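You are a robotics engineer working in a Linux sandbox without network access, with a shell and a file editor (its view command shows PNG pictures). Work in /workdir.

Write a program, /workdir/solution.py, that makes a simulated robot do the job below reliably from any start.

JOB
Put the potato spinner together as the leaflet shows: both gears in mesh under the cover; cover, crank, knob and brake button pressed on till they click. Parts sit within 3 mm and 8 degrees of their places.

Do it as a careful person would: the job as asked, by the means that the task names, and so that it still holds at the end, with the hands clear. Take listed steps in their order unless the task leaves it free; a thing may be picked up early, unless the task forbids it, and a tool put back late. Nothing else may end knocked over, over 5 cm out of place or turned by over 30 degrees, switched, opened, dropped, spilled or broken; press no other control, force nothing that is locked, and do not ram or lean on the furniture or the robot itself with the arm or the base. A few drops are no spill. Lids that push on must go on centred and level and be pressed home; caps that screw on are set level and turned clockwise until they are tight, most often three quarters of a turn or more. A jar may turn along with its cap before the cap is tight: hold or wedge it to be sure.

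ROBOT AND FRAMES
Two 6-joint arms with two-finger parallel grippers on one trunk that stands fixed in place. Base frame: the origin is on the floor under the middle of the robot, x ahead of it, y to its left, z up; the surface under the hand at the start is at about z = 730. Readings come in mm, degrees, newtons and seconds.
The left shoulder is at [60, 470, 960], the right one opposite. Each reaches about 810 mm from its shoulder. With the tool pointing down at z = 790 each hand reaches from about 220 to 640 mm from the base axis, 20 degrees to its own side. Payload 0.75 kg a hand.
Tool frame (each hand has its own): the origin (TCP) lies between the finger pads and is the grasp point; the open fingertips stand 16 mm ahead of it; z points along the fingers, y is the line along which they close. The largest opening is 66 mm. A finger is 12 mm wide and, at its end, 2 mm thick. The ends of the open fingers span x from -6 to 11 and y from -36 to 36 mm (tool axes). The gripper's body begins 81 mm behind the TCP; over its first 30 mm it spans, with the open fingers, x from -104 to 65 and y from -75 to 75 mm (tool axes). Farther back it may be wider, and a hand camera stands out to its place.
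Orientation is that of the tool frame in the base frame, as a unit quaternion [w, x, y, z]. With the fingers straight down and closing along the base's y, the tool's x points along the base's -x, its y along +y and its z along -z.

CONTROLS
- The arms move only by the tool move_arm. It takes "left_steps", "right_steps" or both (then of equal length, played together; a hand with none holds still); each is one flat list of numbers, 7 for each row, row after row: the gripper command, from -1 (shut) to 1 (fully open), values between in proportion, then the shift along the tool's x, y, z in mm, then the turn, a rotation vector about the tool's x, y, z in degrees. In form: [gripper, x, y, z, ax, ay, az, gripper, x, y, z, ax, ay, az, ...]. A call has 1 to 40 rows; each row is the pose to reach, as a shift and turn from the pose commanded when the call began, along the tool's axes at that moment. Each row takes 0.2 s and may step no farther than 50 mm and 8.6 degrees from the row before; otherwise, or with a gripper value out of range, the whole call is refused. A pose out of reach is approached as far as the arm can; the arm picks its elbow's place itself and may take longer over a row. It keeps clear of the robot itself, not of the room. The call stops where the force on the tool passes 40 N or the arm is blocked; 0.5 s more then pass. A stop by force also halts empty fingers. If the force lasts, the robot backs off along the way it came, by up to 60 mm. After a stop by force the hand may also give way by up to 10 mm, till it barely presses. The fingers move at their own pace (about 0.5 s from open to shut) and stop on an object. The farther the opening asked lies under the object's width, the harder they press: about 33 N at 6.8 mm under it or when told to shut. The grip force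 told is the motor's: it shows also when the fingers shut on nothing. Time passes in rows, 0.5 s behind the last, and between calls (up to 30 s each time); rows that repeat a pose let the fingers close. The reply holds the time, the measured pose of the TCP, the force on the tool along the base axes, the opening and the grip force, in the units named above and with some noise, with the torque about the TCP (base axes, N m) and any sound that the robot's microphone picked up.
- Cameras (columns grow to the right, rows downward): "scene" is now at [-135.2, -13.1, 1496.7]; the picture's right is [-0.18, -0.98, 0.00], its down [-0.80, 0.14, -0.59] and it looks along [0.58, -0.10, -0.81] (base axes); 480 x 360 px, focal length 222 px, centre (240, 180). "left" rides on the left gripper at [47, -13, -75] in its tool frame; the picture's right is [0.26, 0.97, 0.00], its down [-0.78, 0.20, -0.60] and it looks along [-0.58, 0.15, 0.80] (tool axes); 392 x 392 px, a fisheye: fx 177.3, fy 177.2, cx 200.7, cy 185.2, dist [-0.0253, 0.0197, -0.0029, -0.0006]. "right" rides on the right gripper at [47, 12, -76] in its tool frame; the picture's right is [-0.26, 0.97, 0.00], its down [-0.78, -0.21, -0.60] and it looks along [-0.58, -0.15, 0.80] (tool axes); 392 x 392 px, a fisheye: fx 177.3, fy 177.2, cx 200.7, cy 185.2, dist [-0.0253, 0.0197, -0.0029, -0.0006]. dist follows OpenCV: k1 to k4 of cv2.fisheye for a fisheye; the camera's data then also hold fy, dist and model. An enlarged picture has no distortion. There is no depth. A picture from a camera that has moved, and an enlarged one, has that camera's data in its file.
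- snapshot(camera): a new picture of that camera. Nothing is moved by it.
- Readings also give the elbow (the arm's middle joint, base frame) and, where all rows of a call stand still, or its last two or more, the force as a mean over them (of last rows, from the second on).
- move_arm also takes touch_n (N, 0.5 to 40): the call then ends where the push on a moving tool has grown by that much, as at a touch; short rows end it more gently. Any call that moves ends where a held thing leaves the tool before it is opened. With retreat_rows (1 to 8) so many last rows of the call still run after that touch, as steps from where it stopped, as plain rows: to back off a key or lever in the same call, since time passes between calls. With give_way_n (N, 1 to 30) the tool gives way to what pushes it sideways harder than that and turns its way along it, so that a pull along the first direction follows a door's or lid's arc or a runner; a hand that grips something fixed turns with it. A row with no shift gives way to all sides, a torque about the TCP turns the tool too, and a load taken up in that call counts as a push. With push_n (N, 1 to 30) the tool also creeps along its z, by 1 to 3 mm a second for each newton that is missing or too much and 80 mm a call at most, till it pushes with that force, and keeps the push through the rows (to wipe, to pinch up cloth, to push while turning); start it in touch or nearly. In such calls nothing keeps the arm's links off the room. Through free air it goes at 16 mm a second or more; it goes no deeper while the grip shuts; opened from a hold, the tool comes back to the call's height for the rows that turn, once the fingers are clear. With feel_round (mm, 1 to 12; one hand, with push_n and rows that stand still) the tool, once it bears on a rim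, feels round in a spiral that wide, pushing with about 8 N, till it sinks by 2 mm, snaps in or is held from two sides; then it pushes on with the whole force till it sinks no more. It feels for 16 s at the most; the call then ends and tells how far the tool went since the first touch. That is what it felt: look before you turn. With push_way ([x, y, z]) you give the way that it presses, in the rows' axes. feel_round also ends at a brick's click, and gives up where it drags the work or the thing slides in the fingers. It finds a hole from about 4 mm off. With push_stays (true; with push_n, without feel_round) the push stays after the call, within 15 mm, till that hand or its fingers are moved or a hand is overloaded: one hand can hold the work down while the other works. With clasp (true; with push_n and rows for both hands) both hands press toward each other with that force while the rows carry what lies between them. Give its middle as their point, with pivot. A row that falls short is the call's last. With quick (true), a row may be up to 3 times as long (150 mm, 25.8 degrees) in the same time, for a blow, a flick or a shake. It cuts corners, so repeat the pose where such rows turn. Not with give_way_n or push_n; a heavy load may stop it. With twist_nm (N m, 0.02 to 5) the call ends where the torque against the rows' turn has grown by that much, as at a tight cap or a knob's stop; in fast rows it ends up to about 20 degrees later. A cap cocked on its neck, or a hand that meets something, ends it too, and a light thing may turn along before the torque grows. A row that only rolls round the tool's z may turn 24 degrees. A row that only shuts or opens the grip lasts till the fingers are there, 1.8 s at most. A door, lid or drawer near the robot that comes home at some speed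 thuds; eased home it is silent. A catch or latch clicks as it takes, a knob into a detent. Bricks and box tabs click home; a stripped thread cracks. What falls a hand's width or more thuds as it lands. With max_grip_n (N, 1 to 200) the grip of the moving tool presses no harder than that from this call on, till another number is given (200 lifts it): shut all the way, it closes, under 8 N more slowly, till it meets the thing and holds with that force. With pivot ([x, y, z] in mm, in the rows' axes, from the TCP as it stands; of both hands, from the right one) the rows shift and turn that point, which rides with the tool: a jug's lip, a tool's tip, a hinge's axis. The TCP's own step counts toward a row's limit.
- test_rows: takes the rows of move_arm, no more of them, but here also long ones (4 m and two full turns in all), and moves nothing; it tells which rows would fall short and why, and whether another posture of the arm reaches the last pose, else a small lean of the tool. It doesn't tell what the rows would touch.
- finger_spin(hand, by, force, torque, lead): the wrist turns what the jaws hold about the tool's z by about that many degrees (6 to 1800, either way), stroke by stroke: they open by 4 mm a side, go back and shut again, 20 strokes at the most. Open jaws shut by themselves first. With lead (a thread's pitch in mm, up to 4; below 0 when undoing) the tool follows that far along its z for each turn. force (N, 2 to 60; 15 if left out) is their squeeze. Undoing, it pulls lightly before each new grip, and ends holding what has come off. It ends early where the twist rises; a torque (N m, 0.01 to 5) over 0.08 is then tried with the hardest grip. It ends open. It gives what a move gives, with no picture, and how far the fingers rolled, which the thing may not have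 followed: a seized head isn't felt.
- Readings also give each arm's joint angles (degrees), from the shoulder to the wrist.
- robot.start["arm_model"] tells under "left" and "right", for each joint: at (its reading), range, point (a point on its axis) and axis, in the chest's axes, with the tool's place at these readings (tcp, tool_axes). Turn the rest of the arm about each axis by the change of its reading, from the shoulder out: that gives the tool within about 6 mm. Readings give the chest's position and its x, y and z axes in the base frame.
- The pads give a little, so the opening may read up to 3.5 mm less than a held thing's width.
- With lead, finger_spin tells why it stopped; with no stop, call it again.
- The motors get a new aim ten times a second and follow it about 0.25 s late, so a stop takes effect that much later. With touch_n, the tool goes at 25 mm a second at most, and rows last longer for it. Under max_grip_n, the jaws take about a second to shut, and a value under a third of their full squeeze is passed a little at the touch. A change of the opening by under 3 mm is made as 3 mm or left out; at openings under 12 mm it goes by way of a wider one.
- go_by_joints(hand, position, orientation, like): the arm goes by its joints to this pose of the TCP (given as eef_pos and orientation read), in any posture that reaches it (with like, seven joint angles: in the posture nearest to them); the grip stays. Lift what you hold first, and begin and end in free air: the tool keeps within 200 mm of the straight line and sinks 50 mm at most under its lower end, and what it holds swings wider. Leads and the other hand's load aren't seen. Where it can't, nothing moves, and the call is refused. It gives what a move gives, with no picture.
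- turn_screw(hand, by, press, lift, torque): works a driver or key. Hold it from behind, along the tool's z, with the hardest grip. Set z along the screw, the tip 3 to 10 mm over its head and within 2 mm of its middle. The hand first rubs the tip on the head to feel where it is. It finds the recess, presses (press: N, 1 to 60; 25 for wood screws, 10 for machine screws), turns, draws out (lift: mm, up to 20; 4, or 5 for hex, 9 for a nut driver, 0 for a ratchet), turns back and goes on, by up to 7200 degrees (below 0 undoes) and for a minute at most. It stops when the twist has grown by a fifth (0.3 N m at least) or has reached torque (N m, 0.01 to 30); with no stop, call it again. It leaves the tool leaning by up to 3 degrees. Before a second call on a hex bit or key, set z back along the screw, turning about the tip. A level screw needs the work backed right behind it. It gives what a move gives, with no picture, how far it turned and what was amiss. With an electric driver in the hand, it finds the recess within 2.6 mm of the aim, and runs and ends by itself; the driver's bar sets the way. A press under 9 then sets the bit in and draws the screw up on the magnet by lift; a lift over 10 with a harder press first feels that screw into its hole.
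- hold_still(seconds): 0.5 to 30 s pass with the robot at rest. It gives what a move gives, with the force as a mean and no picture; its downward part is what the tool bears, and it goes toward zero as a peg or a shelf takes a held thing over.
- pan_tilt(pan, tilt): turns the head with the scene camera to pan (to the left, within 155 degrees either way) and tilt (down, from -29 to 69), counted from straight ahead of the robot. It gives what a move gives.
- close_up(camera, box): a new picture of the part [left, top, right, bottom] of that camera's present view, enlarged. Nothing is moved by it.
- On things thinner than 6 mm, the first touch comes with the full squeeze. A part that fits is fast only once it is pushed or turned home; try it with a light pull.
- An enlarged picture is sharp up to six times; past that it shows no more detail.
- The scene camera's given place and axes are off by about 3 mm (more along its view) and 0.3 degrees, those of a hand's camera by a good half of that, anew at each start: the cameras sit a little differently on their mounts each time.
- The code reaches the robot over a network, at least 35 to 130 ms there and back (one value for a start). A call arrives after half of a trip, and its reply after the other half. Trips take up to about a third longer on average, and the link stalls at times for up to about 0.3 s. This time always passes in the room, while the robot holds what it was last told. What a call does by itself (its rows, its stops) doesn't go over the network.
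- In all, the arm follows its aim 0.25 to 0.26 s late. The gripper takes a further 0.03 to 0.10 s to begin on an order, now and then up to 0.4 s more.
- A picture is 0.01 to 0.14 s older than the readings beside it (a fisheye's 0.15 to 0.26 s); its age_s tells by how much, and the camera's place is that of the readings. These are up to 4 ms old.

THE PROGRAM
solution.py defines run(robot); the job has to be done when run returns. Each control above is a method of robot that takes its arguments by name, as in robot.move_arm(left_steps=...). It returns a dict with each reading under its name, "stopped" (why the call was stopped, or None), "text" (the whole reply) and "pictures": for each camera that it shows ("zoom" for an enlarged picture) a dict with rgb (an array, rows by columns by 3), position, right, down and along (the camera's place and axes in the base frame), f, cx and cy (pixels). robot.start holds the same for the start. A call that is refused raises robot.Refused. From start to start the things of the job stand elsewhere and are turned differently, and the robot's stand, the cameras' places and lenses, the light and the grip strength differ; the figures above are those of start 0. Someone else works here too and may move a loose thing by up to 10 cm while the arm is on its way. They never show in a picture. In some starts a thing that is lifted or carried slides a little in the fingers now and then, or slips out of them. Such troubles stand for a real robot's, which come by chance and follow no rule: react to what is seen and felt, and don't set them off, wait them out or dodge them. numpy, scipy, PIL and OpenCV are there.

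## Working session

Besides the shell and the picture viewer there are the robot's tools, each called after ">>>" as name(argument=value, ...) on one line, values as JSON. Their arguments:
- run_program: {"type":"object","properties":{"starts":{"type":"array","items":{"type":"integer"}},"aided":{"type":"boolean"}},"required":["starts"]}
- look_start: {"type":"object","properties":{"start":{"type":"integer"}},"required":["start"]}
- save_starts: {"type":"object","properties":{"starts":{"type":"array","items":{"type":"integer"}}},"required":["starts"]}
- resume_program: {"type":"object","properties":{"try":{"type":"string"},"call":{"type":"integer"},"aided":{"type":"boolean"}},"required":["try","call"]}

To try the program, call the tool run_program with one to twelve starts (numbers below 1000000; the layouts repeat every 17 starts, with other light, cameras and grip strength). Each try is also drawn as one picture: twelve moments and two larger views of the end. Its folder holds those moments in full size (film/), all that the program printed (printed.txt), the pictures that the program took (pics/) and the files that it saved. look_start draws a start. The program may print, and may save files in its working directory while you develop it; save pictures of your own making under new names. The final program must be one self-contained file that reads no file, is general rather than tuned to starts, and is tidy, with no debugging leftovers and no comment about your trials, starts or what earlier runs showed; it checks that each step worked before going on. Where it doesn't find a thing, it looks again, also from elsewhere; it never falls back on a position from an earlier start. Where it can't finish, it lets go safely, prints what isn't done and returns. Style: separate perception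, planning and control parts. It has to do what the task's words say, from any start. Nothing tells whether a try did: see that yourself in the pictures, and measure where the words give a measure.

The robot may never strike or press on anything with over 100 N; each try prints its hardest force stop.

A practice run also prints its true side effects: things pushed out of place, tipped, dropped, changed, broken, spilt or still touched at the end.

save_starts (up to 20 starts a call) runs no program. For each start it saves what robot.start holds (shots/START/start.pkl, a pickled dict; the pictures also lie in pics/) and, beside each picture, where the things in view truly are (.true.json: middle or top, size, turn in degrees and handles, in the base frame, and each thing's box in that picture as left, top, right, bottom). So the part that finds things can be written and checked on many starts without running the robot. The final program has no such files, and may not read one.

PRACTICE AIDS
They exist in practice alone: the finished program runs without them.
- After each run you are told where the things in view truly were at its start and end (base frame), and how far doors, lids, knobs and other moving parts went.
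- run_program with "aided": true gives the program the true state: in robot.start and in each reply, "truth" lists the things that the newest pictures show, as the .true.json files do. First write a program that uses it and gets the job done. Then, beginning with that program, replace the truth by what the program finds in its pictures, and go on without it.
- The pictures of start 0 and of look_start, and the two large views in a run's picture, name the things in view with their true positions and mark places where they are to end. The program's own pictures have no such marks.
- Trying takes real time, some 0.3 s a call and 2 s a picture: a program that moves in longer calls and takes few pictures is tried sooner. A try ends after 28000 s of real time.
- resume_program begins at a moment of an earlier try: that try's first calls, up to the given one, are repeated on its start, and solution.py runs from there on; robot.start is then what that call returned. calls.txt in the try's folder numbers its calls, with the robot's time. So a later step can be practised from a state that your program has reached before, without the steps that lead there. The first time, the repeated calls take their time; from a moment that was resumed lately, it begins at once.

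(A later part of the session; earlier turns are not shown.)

```bash
cd /workdir; ls; ls dev | head -100; wc -l src/*
```

```text
dev
pics
runs
shots
solution.py
src
src_030
src_031
src_033
src_037
src_041
src_045
src_047
start0
PP.pkl
__pycache__
build.py
bv.pkl
cal.pkl
data.py
dbg.py
e1.py
e2.py
e50.py
e51.py
e52.py
e53.py
e54.py
e55.py
ed.py
ends.py
ex.py
fake.py
final_042.py
final_047.py
hooks.py
init1.pkl
lg.sh
lib0.py
lint.py
maps.py
models0.py
models1.py
models2.py
out.txt
pfit.py
rec.py
s_a.py
s_b.py
s_drop.py
s_flip.py
s_lid.py
s_off.py
s_top.py
sheet.py
st.py
t1.py
t10.py
t11.py
t12.py
t13.py
t14.py
t15.py
t16.py
t17.py
t18.py
t19.py
t2.py
t20.py
t21.py
t22.py
t23.py
t24.py
t3.py
t30.py
t31.py
t32.py
t33.py
t34.py
t35.py
t36.py
t4.py
t40.py
t41.py
t42.py
t43.py
t44.py
t45.py
t46.py
t47.py
t48.py
t49.py
t5.py
t50.py
t51.py
t52.py
t53.py
t6.py
t7.py
t8.py
t9.py
tp.py
tr.py
two.sh
vs.py
world.py
      0 src/__pycache__
     89 src/a_geometry.py
    120 src/b_shapes.py
    233 src/c_fit.py
    178 src/d_parts.py
     55 src/e_linkage.py
    134 src/f_space.py
    172 src/g_sight.py
    125 src/g_survey.py
    179 src/h_arm.py
      7 src/header.txt
    141 src/i_plan.py
    251 src/j_hand.py
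    372 src/k_job.py
   2056 total
```

```bash
cd /workdir; cat src/k_job.py
```

```text
from j_hand import *
# ============================================================================
# Control: the job
# ============================================================================

ATTEMPTS = 8
TOUR = [(0, 10), (70, 0), (-70, 0), (0, 30), (0, 0), (40, 30), (-40, 20)]  # roll and tilt of a hand as it calibrates
LOOKOUTS = [(270, 300), (270, 90), (270, -90), (270, -300), (500, -300), (500, -100), (500, 100), (500, 300)]


class Stuck(Exception):
    """The job cannot go on."""


class Job:
    """The spinner is built at `site`. The `fixed` parts are left where they are to make room for it, and `shifts` lists
    those that were moved. `whim` grows with each setback, so that a step is not tried twice in the same way."""

    def __init__(self, robot):
        self.bench, self.sounds, self.scene = Bench(), [], Camera(robot, "scene")
        self.hands = {side: Hand(robot, side, self.bench, self.sounds) for side in ("left", "right")}
        self.linkages = {side: hand.arm.linkage for side, hand in self.hands.items()}
        tools = np.array([hand.arm.tool[:3, 3] for hand in self.hands.values()])
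        self.bench.table = Table(tools, np.zeros((0, 2)), self.scene.lens.eye)
        self.site, self.fixed, self.shifts = None, [BASKET, LID], []
        self.clicked, self.straight, self.whim = [], False, 0.0

    def run(self):
        self.persist(self.calibrate)
        self.persist(self.make_room)
        for step in LEAFLET:
            self.persist(self.fit, step)
            if step.spot:
                self.persist(self.click, step)
            dev.checkpoint(self, step)  # dev
        self.persist(self.straighten)

    def persist(self, action, *arguments):
        """Looks round and does something; after a setback, frees the hands and begins it again in another way."""
        for attempt in range(ATTEMPTS):
            self.whim = 0.8 * min(attempt, 5)
            try:
                self.free_hands()
                self.look_round()
                return action(*arguments)
            except Setback as setback:
                print("Setback: %s." % setback)
                dev.setback(self, setback)  # dev
                reason = str(setback)
        raise Stuck(reason)

    def hand(self, side):
        """One hand, with the other one out of its way."""
        for other, hand in self.hands.items():
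            if other != side:
                hand.park()
        return self.hands[side]

    def free_hands(self):
        """Puts back what a hand still holds, and parks both arms."""
        for hand in self.hands.values():
            if hand.load and hand.arm.gap < 1.2:
                hand.load = None
            if hand.arm.tool[2, 3] < TABLE + 190:
                hand.arm.rise(25)
            if hand.load:
                hand.set_down(hand.source, looking=False)
            hand.arm.tip = shift(*FINGERTIP)
            hand.park()

    # Looking ----------------------------------------------------------------

    def look_round(self):
        """Checks that the parts stand where they were, and finds those that do not."""
        bench = self.bench
        view = self.scene.close_up(np.array([[x, y, TABLE] for x in (220, 720) for y in (-480, 480)]), 10)
        dev.overview(self, view)  # dev
        first = not bench.places
        for part in SEARCH_ORDER:
            if part is bench.top or part not in bench.built:
                self.look_for(self.scene, view, part)
        if first and bench.places:
            kit = np.concatenate([apply(frame, part.skin) for part, frame in bench.things()])
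            bench.table = Table(kit, bare_table(view, kit), view.eye)
        dev.surveyed(self)  # dev

    def look_for(self, camera, view, part):
        bench, known = self.bench, self.bench.places.get(part)
        thing, others = bench.whole(part), bench.others(*bench.group(part))
        if known is not None and bench.perched(part):
            return
        points = prospects(view, thing, others)
        if known is not None:
            middle = apply(known, thing.shape.middle)
            hidden = view.hidden(apply(known, thing.skin), others).mean() > 0.3
            if hidden or any(length((point - middle)[:2]) < 16 for point in points):
                return
            points.append(np.r_[middle[:2], TABLE])
        frame = find(camera, thing, points, others)
        if frame is not None:
            frame = thing.resting(frame)
            bench.note(part, part.twin(frame, known) if known is not None and frame[2, 2] > 0.5 else frame, 5.0)
        elif part not in bench.built:
            bench.forget(part)

    def seek(self, part, *first):
        """Makes sure that a part's place is known, if need be by looking over the table with the hands' cameras."""
        for x, y in (*first, *LOOKOUTS):
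            if part in self.bench.places:
                return
            hand = self.hand("left" if y > 0 else "right")
            tool = vantage(hand.arm.linkage, self.bench.relief(), (x, y, TABLE), 190, roll=30 * self.whim)
            if tool is not None:
                hand.travel(tool)
                self.look_for(hand.camera, hand.camera.snapshot(), part)
        if part not in self.bench.places:
            raise Setback("the %s is nowhere to be seen" % part.name)

    def seek_on_spinner(self, hand, step):
        """Looks for a part that may have dropped onto the lid or the cover, from where the hand is."""
        bench, part, view, lid = self.bench, step.part, hand.camera.snapshot(), self.bench.places[LID][:3, 3]
        levels = [lid + COVER_HEIGHT * UP, lid] if COVER in bench.built else [lid]
        points = [point for level in levels for point in prospects(view, part, bench.others(), level, LID.radius)]
        seat = apply(bench.seat(step), part.shape.middle * [1, 1, 0])
        frame = find(hand.camera, part, [*points, seat], bench.others())
        if frame is not None:
            bench.places[part] = frame

    def calibrate(self):
        """Each hand looks at the parts near it from several sides, to learn how far its readings are off."""
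        bench = self.bench
        for side, linkage in self.linkages.items():
            hand = self.hand(side)
            near = sorted(bench.places, key=lambda part: length(bench.places[part][:3, 3] - linkage.shoulder))
            plain = [part for part in near if part in (LID, COVER, LARGE_GEAR)][:1]
            parts = plain * 3 + [part for part in near if part not in [*plain, BOWL]][:3] + [BOWL]
            for part, (roll, tilt) in list(zip(parts, TOUR))[len(hand.camera.sightings):]:
                if part in bench.places:
                    middle = apply(bench.places[part], part.shape.middle)
                    tool = vantage(linkage, bench.relief(), middle, 70 + 0.6 * part.radius, roll, tilt)
                    if tool is not None:
                        hand.travel(tool)
                        hand.sight(part, 14, 6)

    # Moving parts -----------------------------------------------------------

    def fetch(self, part, goal, coming=(), to_seat=False):
        """Brings a part into a hand that can set it at a goal or, if other things are `coming`, aside for now."""
        bench = self.bench
        for _ in range(8):
            self.seek(part)
            later = Relief([*bench.things(part), *coming], bench.table) if coming else None
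            move = next_move(self.linkages, part, bench.places[part], goal(), bench.relief(part), self.whim, later)
            dev.planned(part, move)  # dev
            if move is None:
                raise Setback("there is no way to get hold of the %s" % part.name)
            hand = self.hand(move.side)
            if move.final and to_seat:
                hand.travel(raised(move.goal @ move.hold, 50))
                hand.sight_base(part)
            if hand.pick(part, move):
                if move.final:
                    return hand, move.goal
                hand.set_down(move.goal)
        raise Setback("the %s does not come to hand" % part.name)

    def make_room(self):
        """Chooses where to build, clears that site and sets the bowl there."""
        bench = self.bench
        for part in PARTS:
            self.seek(part)
        if self.site is None:
            point = best_site(self.linkages, bench.relief(), bench.places, self.fixed)
            self.site = shift(*point) @ turn(z=easiest_heading(self.linkages, bench.places, point))
        dev.note('SITE', self.site[:2, 3], heading(self.site[:3, 0]))  # dev
        plan = seats(self.site)
        for part in PARTS[3:]:
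            spinner = [(other, plan[other]) for other in PARTS[:PARTS.index(part)]]
            if part not in self.fixed and in_the_way(self.linkages, bench.table, part, bench.places[part], spinner):
                self.shifts.append(part)
                if self.shifts.count(part) > 3:
                    self.fixed.append(part)
                    self.site = None
                    raise Setback("the %s cannot be moved aside" % part.name)
                hand, goal = self.fetch(part, lambda: plan[part], spinner)
                hand.set_down(goal)
        if length((bench.places[BOWL] - self.site)[:2, 3]) > 15:
            self.free_hands()
            self.look_round()
            hand, goal = self.fetch(BOWL, lambda: self.site)
            hand.set_down(goal)
        bench.note(BOWL, pose([*bench.places[BOWL][:2, 3], TABLE], self.site[:3, :3]))

    # Putting together -------------------------------------------------------

    def fit(self, step):
        """Sets a part on its seat, and checks that it sits there. A part that is lost may be on its seat or near it."""
        bench, heard = self.bench, len(self.sounds)
        if step.part not in bench.places and LID in bench.built:
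            seat = bench.seat(step)[:3, 3]
            hand = self.hand(min(self.hands, key=lambda side: length(seat - self.linkages[side].shoulder)))
            if self.review(hand, step, roll=wrap(110 * self.whim, 240)):
                return
            self.seek_on_spinner(hand, step)
        elif self.whim > 1 and step.part.colour and step.part in bench.places and not bench.perched(step.part):
            self.seek(step.part, apply(bench.forget(step.part), step.part.shape.middle)[:2])
        hand, like = self.fetch(step.part, lambda: bench.seat(step), to_seat=True)
        self.insert(hand, step, like)
        hand.let_go()
        if not self.review(hand, step, roll=hand.arm.joints[5]):
            raise Setback("the %s is not on its seat" % step.part.name)
        if "snap" in self.sounds[heard:]:
            self.clicked.append(step.part)

    def insert(self, hand, step, like):
        """Lowers the load onto its seat. Where it does not go on, it is lifted and aimed anew."""
        bench, arm, part = self.bench, hand.arm, step.part
        hand.travel(hand.goal(bench.seat(step, like), step.entry + (100 if part is BASKET else 45)))
        hand.sight_load()
        tool = hand.goal(bench.seat(step, like))
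        if np.isinf(trouble(arm.linkage, bench.relief(), tool[None], min(WIDEST, arm.gap + 14), 30)[0]):
            raise Setback("the %s sits askew in the fingers" % part.name)
        for _ in range(3):
            if not arm.lower(hand.goal(bench.seat(step, like), step.entry + 11)):
                hand.check_load()
                raise Setback("something is in the way of the %s" % part.name)
            if LID in bench.built:
                hand.sight(LID)
            hand.sight_load()
            seat = bench.seat(step, like)
            arm.work_in(hand.goal(seat), step.entry, 1.5 if part.period else 0.0)
            hand.sight_load()
            miss = difference(hand.carried, seat)
            dev.note('   INSERTED', part.name, miss.round(1))  # dev
            if miss[2] < SEATED:
                return
            arm.ease()
            arm.rise(step.entry + 15 - miss[2])
        raise Setback("the %s does not go on" % part.name)

    def review(self, hand, step, roll):
        """Tells whether a part is seen on its seat; if so, it counts as built."""
        bench, part = self.bench, step.part
        bench.places[part] = bench.seat(step)
        middle = apply(bench.places[part], part.shape.middle)
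        tool = vantage(hand.arm.linkage, bench.relief(), middle, 65 + 0.5 * part.radius, roll)
        hand.travel(raised(hand.arm.tool, 30) if tool is None else tool)
        bench.built.append(part)
        top, level = bench.top, seats(shift(z=TABLE))[bench.top]
        whole = hand.locate(bench.whole(top), bench.places[top], bench.others(*bench.built), 6, 6)
        if whole.score > LOCKED:
            bench.refine(top, whole.frame)
        if part is KNOB:
            hand.sight_turn(CRANK)
        seat = bench.places[part]
        fit = whole if part is top else hand.locate(part, seat, bench.others(part), 4, 6)
        found = part.twin(fit.frame, seat)
        miss = difference(found, settled(seat, level) if part is top else seat)
        dev.reviewed(self, step, miss)  # dev
        bench.note(top, settled(bench.places[top], level))
        if fit.score > LOCKED + 0.05 and length(miss[:2]) < 3.5 and abs(miss[2]) < SEATED and length(miss[3:5]) < 5:
            bench.places[part] = bench.places[part] @ turn(z=miss[5])
            return True
        bench.built.remove(part)
        bench.forget(part)
        if part is top and fit.score > LOCKED:
            bench.places[part] = found
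        return False

    def click(self, step):
        """Presses a part home, and again what is heard to come undone. If it does not click, it has to be set anew."""
        if step.part not in self.bench.built:
            self.fit(step)
        if step.part not in self.clicked:
            if not any(self.press(step, most) for most in (26, 33, 36)):
                self.bench.built.remove(step.part)
                raise Setback("the %s does not click" % step.part.name)
            self.clicked.append(step.part)
        while "pop" in self.sounds:
            self.sounds.remove("pop")
            for earlier in LEAFLET:
                if earlier.spot and earlier.part in self.clicked and self.press(earlier, 26):
                    break

    def press(self, step, most):
        """Presses on a part with the tips of the shut fingers, with at most this force. Tells whether it clicked."""
        bench = self.bench
        point, relief = apply(bench.places[step.part], step.spot), bench.relief()
        pokes = {side: poke(linkage, relief, point) for side, linkage in self.linkages.items()}
        side = min(pokes, key=lambda side: pokes[side][2])
        (tool, corner, cost), hand = pokes[side], self.hand(side)
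        dev.note('POKE', step.part.name, side, cost)  # dev
        if np.isinf(cost):
            raise Setback("no hand gets at the %s" % step.part.name)
        arm, heard = hand.arm, len(self.sounds)
        hand.travel(raised(tool, 45))
        hand.sight_base(step.part)
        tool = shift(*(apply(bench.places[step.part], step.spot) - point)) @ tool
        arm.grip(0)
        arm.tip = corner
        arm.lower(raised(tool, 9))
        arm.touch_down(tool, 1.5, steer=False)
        way, total = -UP - step.slant * bench.places[step.base][:3, 0], 0.0
        while "snap" not in self.sounds[heard:]:
            if length(arm.force) >= most or arm.miss(tool)[2] >= 6 or total >= 1.8 * most:
                break
            total += 2.5
            if not arm.lean(2.5 * way):
                total = 0.0
                break
            dev.descending(arm, arm.miss(tool))  # dev
        arm.lean(-(total + 3) * way)
        arm.rise(30)
        arm.tip = shift(*FINGERTIP)
        bench.note(LID, settled(bench.places[LID], bench.anchors[LID][0]))
        return "snap" in self.sounds[heard:]

    def straighten(self):
        """Turns the crank till it points straight outward, by shutting the fingers on the knob where that is to go."""
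        bench, last = self.bench, np.inf

        def aim():
            angle = twist(bench.places[LID], bench.places[CRANK])
            hub = levelled(bench.places[CRANK])
            return angle, hub @ turn(z=-np.clip(angle, -15, 15)) @ inverse(bench.places[CRANK]) @ bench.places[KNOB]

        while True:
            costs = {side: trouble(linkage, bench.relief(KNOB), aim()[1] @ STRADDLE.holds, WIDEST, HOVER)
                     for side, linkage in self.linkages.items()}
            side = min(costs, key=lambda side: costs[side].min())
            hand, hold = self.hand(side), STRADDLE.holds[costs[side].argmin()]
            hand.travel(raised(aim()[1] @ hold, 40))
            hand.sight_base(KNOB)
            angle, knob = aim()
            dev.note('STRAIGHTEN', side, round(angle, 1), dev.truths([LID, CRANK]))  # dev
            self.straight = abs(angle) < 2 or last - 0.5 < abs(angle) < 4
            if self.straight:
                return
            if abs(angle) > last - 0.5 or np.isinf(costs[side].min()):
                raise Setback("the crank does not turn outward")
            if hand.arm.lower(knob @ hold):
                hand.arm.grip(STRADDLE.width - 2)
                hand.arm.grip(STRADDLE.opening)
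                change = knob @ inverse(bench.places[KNOB])
                bench.places.update({part: change @ bench.places[part] for part in (CRANK, KNOB)})
            hand.arm.rise(30)
            last = abs(angle)

    def finish(self):
        """Leaves the hands empty and clear, and prints what is not done."""
        for _ in range(3):
            try:
                self.free_hands()
                break
            except Setback as setback:
                print("Setback: %s." % setback)
        undone = ["the %s is not on" % step.part.name for step in LEAFLET if step.part not in self.bench.built]
        undone += ["the %s was not heard to click" % step.part.name for step in LEAFLET
                   if step.spot and step.part in self.bench.built and step.part not in self.clicked]
        if not undone and not self.straight:
            undone.append("the crank was not seen to point straight outward")
        print("Not done: %s." % "; ".join(undone) if undone else "The spinner is together.")


def run(robot):
    job = Job(robot)
    try:
        job.run()
    except Stuck as reason:
        print("Giving up: %s." % reason)
    finally:
        job.finish()
```

```bash
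cd /workdir; cat src/j_hand.py; cat src/f_space.py
```

```text
from g_survey import *
from h_arm import *
from i_plan import *
# ============================================================================
# Perception: what is known of the things on the table
# ============================================================================


class Bench:
    """`places` are as last seen. `anchors` are where things rest on the level, for the cameras to learn from."""

    def __init__(self):
        self.places, self.anchors, self.built, self.table = {}, {}, [BOWL], None

    @property
    def top(self):
        """The part by which the spinner, as far as it is built, is best seen."""
        return self.built[:3][-1]

    def note(self, part, frame, spread=40.0):
        """The part has come to rest at a new place, which is known within `spread` mm."""
        self.refine(part, frame)
        if not self.perched(part):
            self.anchors[part] = frame, spread

    def refine(self, part, frame):
        if part in self.built and part in self.places:
            change = frame @ inverse(self.places[part])
            self.places.update({other: change @ self.places[other] for other in self.built})
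        self.places[part] = frame

    def forget(self, part):
        self.anchors.pop(part, None)
        return self.places.pop(part, None)

    def perched(self, part):
        return part not in self.built and self.places[part][2, 3] > TABLE + 50

    def things(self, *without):
        return [(part, frame) for part, frame in self.places.items() if part not in without]

    def relief(self, *without):
        return Relief(self.things(*without), self.table)

    def others(self, *without):
        return [(part.shape, frame) for part, frame in self.things(*without) if part is not BOWL]

    def group(self, part):
        return self.built if part in self.built else [part]

    def whole(self, part):
        """The part with what shows of all that is built together with it, as one thing."""
        if part not in self.built[1:]:
            return part
        lofts = {other: other.shape.lofts for other in self.built}
        if LID in lofts:
            lofts.update({BOWL: (), BASKET: SPINDLE.lofts})
        if COVER in lofts:
            lofts.update({BASKET: (), SMALL_GEAR: (), LARGE_GEAR: GEAR_POST})
        return self.joined(part, lofts)

    def joined(self, part, lofts):
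        """One thing, with the frame of a part, from the lofts of several."""
        into = inverse(self.places[part])
        shape = Shape(*[apply(into @ self.places[other], rings) for other in lofts for rings in lofts[other]])
        return Part(part.name, shape, part.period, [], rests=[seats(np.eye(4))[part]])

    def seat(self, step, like=None):
        """Where a part belongs now; of its twin poses, the one most like another."""
        seat = levelled(self.places[step.base] @ step.seat)
        if step.part is LARGE_GEAR:
            seat = seat @ turn(z=-wrap(twist(seat, self.places[SMALL_GEAR]), SMALL_GEAR.pitch) / 2)
        return seat if like is None else step.part.twin(seat, like)


# ============================================================================
# Control: a hand, which is an arm with its camera and what it holds
# ============================================================================

LOCKED = 0.45  # the least score of a fit that counts as having found its thing


class Hand:
    def __init__(self, robot, side, bench, sounds):
        self.arm, self.bench = Arm(robot, side, sounds), bench
        self.camera = HandCamera(robot, self.arm)
        self.load, self.grasp, self.source = None, None, None

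    @property
    def carried(self):
        return self.arm.tool @ self.grasp

    def goal(self, frame, height=0.0):
        """The tool's pose that has the load so far above a pose."""
        return raised(frame, height) @ inverse(self.grasp)

    def travel(self, tool):
        riders = np.r_[GRIPPER, finger_shape(WIDEST).skin(10.0)]
        if self.load:
            riders = np.r_[riders, apply(self.grasp, self.load.skin)]
        else:
            self.arm.opening = WIDEST
        if not self.arm.follow(route(self.arm.linkage, self.bench.relief(), self.arm.tool, tool, riders)):
            self.check_load()
            raise Setback("the arm met something on its way")
        if length(self.arm.miss(tool)[:3]) > 30:
            raise Setback("the arm fell short")

    def park(self):
        shoulder = self.arm.linkage.shoulder
        home = shift(*shoulder) @ shift(260, 20 * np.sign(shoulder[1]), 70) @ DOWN
        if length(self.arm.miss(home)[:3]) > 30:
            self.travel(home)

    def locate(self, thing, frame, others, radius, twists, lean=0.0):
        """The fit of a thing that stands within `radius` mm and `twists` degrees of a pose, and may `lean` a little."""
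        doubt, round_ = self.camera.doubt, thing.looks_round(frame)
        angles = [0] if round_ else sorted(np.arange(-twists, twists + 1, 6), key=abs)
        guesses = [nudged(frame, np.r_[np.zeros(5), angle]) for angle in angles]
        points = np.concatenate([apply(guess, thing.shape.points) for guess in guesses])
        view = self.camera.close_up(points, radius + 3 * doubt + 2)
        others = others + ([(self.load.shape, self.carried)] if self.load else [])
        prior = leeway(radius + 2, 2 * doubt, doubt + lean, 0.1 if round_ else min(twists / 2 + 3, 10))
        fit = search(view, thing.shape, guesses, radius + 3 * doubt, prior, others)
        found = polished(fit, thing.shape, frame, prior, others).frame
        fit = Fit(view, thing.shape, keyed(view, thing, found, others) if twists else found, prior, others, reach=4)
        if thing.colour:
            fit.score *= min(1.0, 0.6 + colour_share(fit, thing, apply(fit.frame, thing.skin), others))
        dev.located(self, thing, frame, view, fit, others)  # dev
        return fit

    def sight(self, part, radius=4.0, twists=0.0):
        """Finds a part, with all that is built together with it, near its known place. Returns how far off it was."""
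        bench, frame = self.bench, self.bench.places[part]
        thing = bench.whole(part)
        fit = self.locate(thing, frame, bench.others(*bench.group(part)), radius, twists)
        if fit.score < LOCKED:
            if part not in bench.built:
                bench.forget(part)
            raise Setback("the %s is not where it was" % part.name)
        found = fit.frame
        if part in bench.anchors:
            anchor, doubt = bench.anchors[part][0], self.camera.doubt
            turned = abs(twist(anchor, found)) > 10 + doubt or angle_between(found[2, :3], anchor[2, :3]) > 20
            if turned or length((found - anchor)[:2, 3]) > 8 + 4 * doubt:
                bench.anchors[part] = thing.resting(found), 40.0
            found = self.camera.learn(fit, *bench.anchors[part]) @ found
            dev.learnt(self, found)  # dev
        bench.refine(part, found)
        return difference(found, frame)

    def sight_turn(self, part):
        """Looks at a part that turns freely on its seat for which way it points. Tells whether it was made out."""
        bench, frame = self.bench, self.bench.places[part]
        lofts = {part: {BASKET: BASKET.key.lofts, LARGE_GEAR: GEAR_POST}.get(part, part.shape.lofts)}
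        if part is CRANK and KNOB in bench.built:
            lofts[KNOB] = KNOB.shape.lofts
        for twists in (12, 180) if part is CRANK else (12,) if part is COVER else (45,):
            fit = self.locate(bench.joined(part, lofts), frame, bench.others(*lofts), 3, twists, 2.5 * (KNOB in lofts))
            if fit.score > LOCKED + 0.1 and length((fit.frame - frame)[:2, 3]) < 5:
                change = frame @ turn(z=wrap(twist(frame, fit.frame), part.period)) @ inverse(frame)
                bench.places.update({each: change @ bench.places[each] for each in lofts})
                return True
        return False

    def sight_base(self, part):
        """Finds the spinner, with all that bears on where a part belongs."""
        built = self.bench.built
        self.sight(self.bench.top, 8, 6)
        if part is SMALL_GEAR:
            self.sight_turn(BASKET)
        if part in (CRANK, KNOB, BUTTON):
            self.sight_turn(COVER)
        if part in (CRANK, KNOB) and not self.sight_turn(CRANK if CRANK in built else LARGE_GEAR):
            raise Setback("the seat of the %s cannot be made out" % part.name)

    def sight_load(self, radius=2.0):
        """Finds how the part sits in the fingers, unless they hide it. Returns how far it has slid in them."""
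        self.check_load()
        part, frame, others = self.load, self.carried, self.bench.others()
        view = self.camera.close_up(apply(frame, part.shape.points), radius + 6)
        if view.hidden(apply(frame, part.skin)).mean() > 0.85:
            return 0.0
        prior = leeway(radius + 1, radius + 1, radius, radius + 1 if part.period else 0.2, frame[:3, 2])
        fit = best_of(search(view, shape, [frame], radius, prior, others, level=False) for shape in part.held)
        if fit.score < 0.7:
            wide = search_in_grip(view, part.held[-1], self.arm.tool, frame, prior / 4, others)
            fit = wide if wide.score > fit.score + 0.04 else fit
        dev.held(self, view, fit)  # dev
        if fit.score < LOCKED:
            raise Setback("the %s has slipped in the fingers" % part.name)
        self.grasp = self.arm.tip = inverse(self.arm.tool) @ fit.frame
        pinched = apply(self.arm.tool, FINGERTIP)
        return length(apply(fit.frame @ inverse(frame), pinched) - pinched)

    def check_load(self):
        if self.load and self.arm.gap < 1.2:
            name = self.load.name
            self.load, self.arm.tip = None, shift(*FINGERTIP)
            raise Setback("the %s has fallen out of the fingers" % name)

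    def pick(self, part, move):
        """Takes a part. Tells whether it stood as the move expects; if not, it is left there."""
        arm, bench = self.arm, self.bench
        twin = inverse(bench.places[part]) @ move.source
        self.travel(raised(move.source @ move.hold, HOVER))
        change = self.sight(part, 12, 12)
        if length(change[:2]) > 12 or length(change[3:]) > 10:
            return False
        arm.opening = move.grip.opening
        arm.lower(raised(bench.places[part] @ twin @ move.hold, 22), tolerance=1.0)
        self.sight(part)
        tool = bench.places[part] @ twin @ move.hold
        arm.lower(tool)
        dev.note('   down', difference(tool, arm.tool).round(1), arm.force.round(0))  # dev
        miss = arm.miss(tool)
        if max(length(miss[:2]), -miss[2]) > 4.5:
            bench.table.snags.append(tool)
            raise Setback("the fingers do not get round the %s" % part.name)
        arm.ease()
        arm.grip(0)
        dev.note('   gap', arm.gap)  # dev
        if arm.gap < 1.2 or abs(arm.gap + 1 - move.grip.width) > 4.5:
            arm.grip(move.grip.opening)
            raise Setback("the fingers have no proper hold on the %s" % part.name)
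        self.load, self.source = part, bench.forget(part) @ twin
        self.grasp = inverse(arm.tool) @ self.source
        arm.rise(20)
        if self.sight_load() > 10:
            raise Setback("the %s has slid too far in the fingers" % part.name)
        return True

    def let_go(self):
        """Opens the fingers and lifts them clear. Returns where the load was left."""
        frame = self.carried
        self.arm.ease()
        self.arm.grip(self.arm.gap + 15)
        self.load, self.arm.tip = None, shift(*FINGERTIP)
        self.arm.rise(35)
        return frame

    def set_down(self, frame, looking=True):
        """Sets the load down on the table."""
        part = self.load
        self.travel(self.goal(frame, 30))
        if looking:
            self.sight_load()
        self.arm.lower(self.goal(frame, 8), tolerance=2.0)
        self.arm.touch_down(self.goal(frame), 2.0)
        self.check_load()
        self.bench.note(part, settled(self.let_go(), frame))
from d_parts import *
from e_linkage import *
# ============================================================================
# Planning: free space, postures and paths
# ============================================================================

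GRIPPER = Shape(prism(oblong(32, 75), -100, -72, at=(-3, 0)), prism(oblong(14, 30), -95, -70, at=(52, 0)),
                prism(oblong(38, 28), -140, -90, at=(-72, 0)), prism(oblong(36, 40), -215, -100)).skin(15.0)
MAP_CELL, MAP_CORNER, MAP_SIZE = 2.0, np.array([0.0, -760.0]), (460, 760)
CLUTTER = 70.0  # how high unknown things beside the kit are taken to stand


def cells_of(points):
    cells = np.round((np.asarray(points)[..., :2] - MAP_CORNER) / MAP_CELL).astype(np.int32)
    return np.clip(cells, 0, np.array(MAP_SIZE, np.int32) - 1)


def disc(radius):
    return cv2.getStructuringElement(cv2.MORPH_ELLIPSE, (2 * int(radius / MAP_CELL) + 1,) * 2)


def depths(mask):
    return cv2.distanceTransform(np.uint8(mask), cv2.DIST_L2, 3) * MAP_CELL


class Table:
    """The area that is known to be table with nothing on it but the kit, and how high the unknown may stand round it.
    What hides the table from the `eye` may hang nearer to it. `snags` are poses in which the tool has met something."""

    def __init__(self, kit, bare, eye):
        hull = np.zeros(MAP_SIZE, np.uint8)
        cv2.fillConvexPoly(hull, cv2.convexHull(cells_of(kit))[:, 0, ::-1], 1)
        self.area, self.snags = hull.copy(), []
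        self.area[tuple(cells_of(bare).T)] = 1
        self.area = cv2.morphologyEx(self.area, cv2.MORPH_CLOSE, np.ones((3, 3)))
        self.area = cv2.morphologyEx(self.area, cv2.MORPH_OPEN, disc(36)) | hull
        nearer = 0.75 * CLUTTER / (eye[2] - TABLE)
        drawn_in = np.c_[(1 - nearer) * np.eye(2), nearer * (eye[:2] - MAP_CORNER)[::-1] / MAP_CELL]
        free = self.area & cv2.warpAffine(self.area, drawn_in, MAP_SIZE[::-1], flags=cv2.INTER_NEAREST) | hull
        behind = np.cumsum(hull, axis=0) >= np.maximum(hull.sum(axis=0), 1)
        self.unknown = TABLE + np.clip(depths(1 - free) * np.where(behind, 3, 2), 0, np.where(behind, 280, CLUTTER))


class Relief:
    """A map of how high some things, pairs of a part and its pose, stand on the table."""

    def __init__(self, things, table):
        heights = np.full(MAP_SIZE, TABLE, np.float32)
        triangles = np.concatenate([np.zeros((0, 3, 3))] + [apply(frame, part.hull.triangles)
                                                            for part, frame in things])
        tops, corners = triangles[:, :, 2].max(axis=1), np.ascontiguousarray(cells_of(triangles)[..., ::-1])
        for index in np.argsort(tops):
            cv2.fillConvexPoly(heights, corners[index], float(tops[index]))
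        heights[:int(PLATFORM_EDGE / MAP_CELL)] = PLATFORM_TOP
        self.table, self.bare = table, heights
        self.near, self.wide = cv2.dilate(heights, disc(5)), cv2.dilate(heights, disc(14))
        self.doubtful = np.maximum(cv2.dilate(self.wide, disc(12)), table.unknown)

    def room(self, points):
        """How far points are from the nearest thing."""
        return depths(self.bare <= TABLE)[tuple(cells_of(points).T)]

    def inset(self, points):
        """How far points are inside the area that is known to be table."""
        return depths(self.table.area)[tuple(cells_of(points).T)]

    def clearance(self, heights, tools, points):
        """For each pose of the tool, how far the lowest of the points that ride with it is above a map."""
        lowest = []
        for some in np.array_split(tools, 1 + len(tools) // 100):
            moved = points @ np.swapaxes(some[:, :3, :3], 1, 2) + some[:, None, :3, 3]
            cells = cells_of(moved)
            lowest.append((moved[..., 2] - heights[cells[..., 0], cells[..., 1]]).min(axis=1))
        return np.concatenate(lowest)


def strain(linkage, tools):
    """How awkward poses are for an arm; infinite where it cannot take them."""
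    waist, shoulder, elbow, forearm, pitch, roll = np.moveaxis(linkage.joints(tools), -1, 0)
    cost = 0.0
    for angle, least, easy, high, most in ((waist, -120, -100, 100, 120), (shoulder, -70, -40, 55, 66),
                                           (elbow, 36, 60, 150, 170), (forearm, -150, -80, 80, 150),
                                           (pitch, 20, 40, 105, 120), (roll, -166, -140, 140, 166)):
        excess = np.maximum(0, np.maximum((easy - angle) / (easy - least), (angle - high) / (most - high)))
        cost = cost + np.where(excess > 1, np.inf, 2 * excess ** 2)
    return cost


def raised(tools, height):
    return shift(z=height) @ tools


def trouble(linkage, relief, tools, opening, lift):
    """How hard it is to come down by `lift` to each of these poses with the fingers so far open."""
    cost = np.maximum(strain(linkage, tools), strain(linkage, raised(tools, lift)))
    cost += (np.degrees(np.arccos(np.clip(-tools[..., 2, 2], -1, 1))) / 28) ** 2
    cost[np.abs(tools[..., 2, 1]) > 0.15] = np.inf
    open_to = cost < 12
    cost[~open_to] = np.inf
    if relief is None or not open_to.any():
        return cost
    tools, fingers = tools[open_to], finger_shape(opening).skin(7.0)
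    upper = np.r_[GRIPPER, fingers[fingers[:, 2] < -25]]
    blocked = relief.clearance(relief.near, tools, np.r_[GRIPPER, fingers]) < -2
    tight = np.clip(8 - relief.clearance(relief.wide, tools, GRIPPER), 0, 12) / 3
    doubt = np.clip(15 - relief.clearance(relief.doubtful, tools, upper), 0, 45) / 15
    doubt += np.clip(-relief.clearance(relief.table.unknown, tools, GRIPPER), 0, 30) / 8
    for snag in relief.table.snags:
        near = np.linalg.norm(tools[:, :3, 3] - snag[:3, 3], axis=1) < 35
        doubt += near * 4 * np.exp(16 * (tools[:, :3, 2] @ snag[:3, 2] - 1))
    cost[open_to] += np.where(blocked, np.inf, tight + doubt)
    return cost


def within_reach(linkage, tool):
    """The pose, drawn in toward the shoulder as far as is needed to keep the elbow bent."""
    x, y, z = tool[:3, 3] - linkage.hand * tool[:3, 2] - linkage.shoulder
    share = min(1.0, np.sqrt(max(0.0, (0.97 * (linkage.upper + linkage.fore)) ** 2 - z * z)) / np.hypot(x, y))
    return shift(x * (share - 1), y * (share - 1)) @ tool


def route(linkage, relief, start, goal, riders):
    """Joint angles that lead from one pose up, over the things and down to another."""
    def climb(tool, height):
        steps = np.linspace(0, max(0.0, height - tool[2, 3]), 5)
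        above = [within_reach(linkage, raised(tool, step)) for step in steps if step > 0]
        return [linkage.joints(each) for each in (tool, *above)]

    for height in min(start[2, 3], goal[2, 3]) + np.arange(0, 330, 20):
        up, down = climb(start, height), climb(goal, height)[::-1]
        tools = linkage.tool(np.linspace(up[-1], down[0], 24))
        if relief.clearance(relief.doubtful, tools, riders).min() > 22 or height > 1030:
            break
    return up[1:] + down
```

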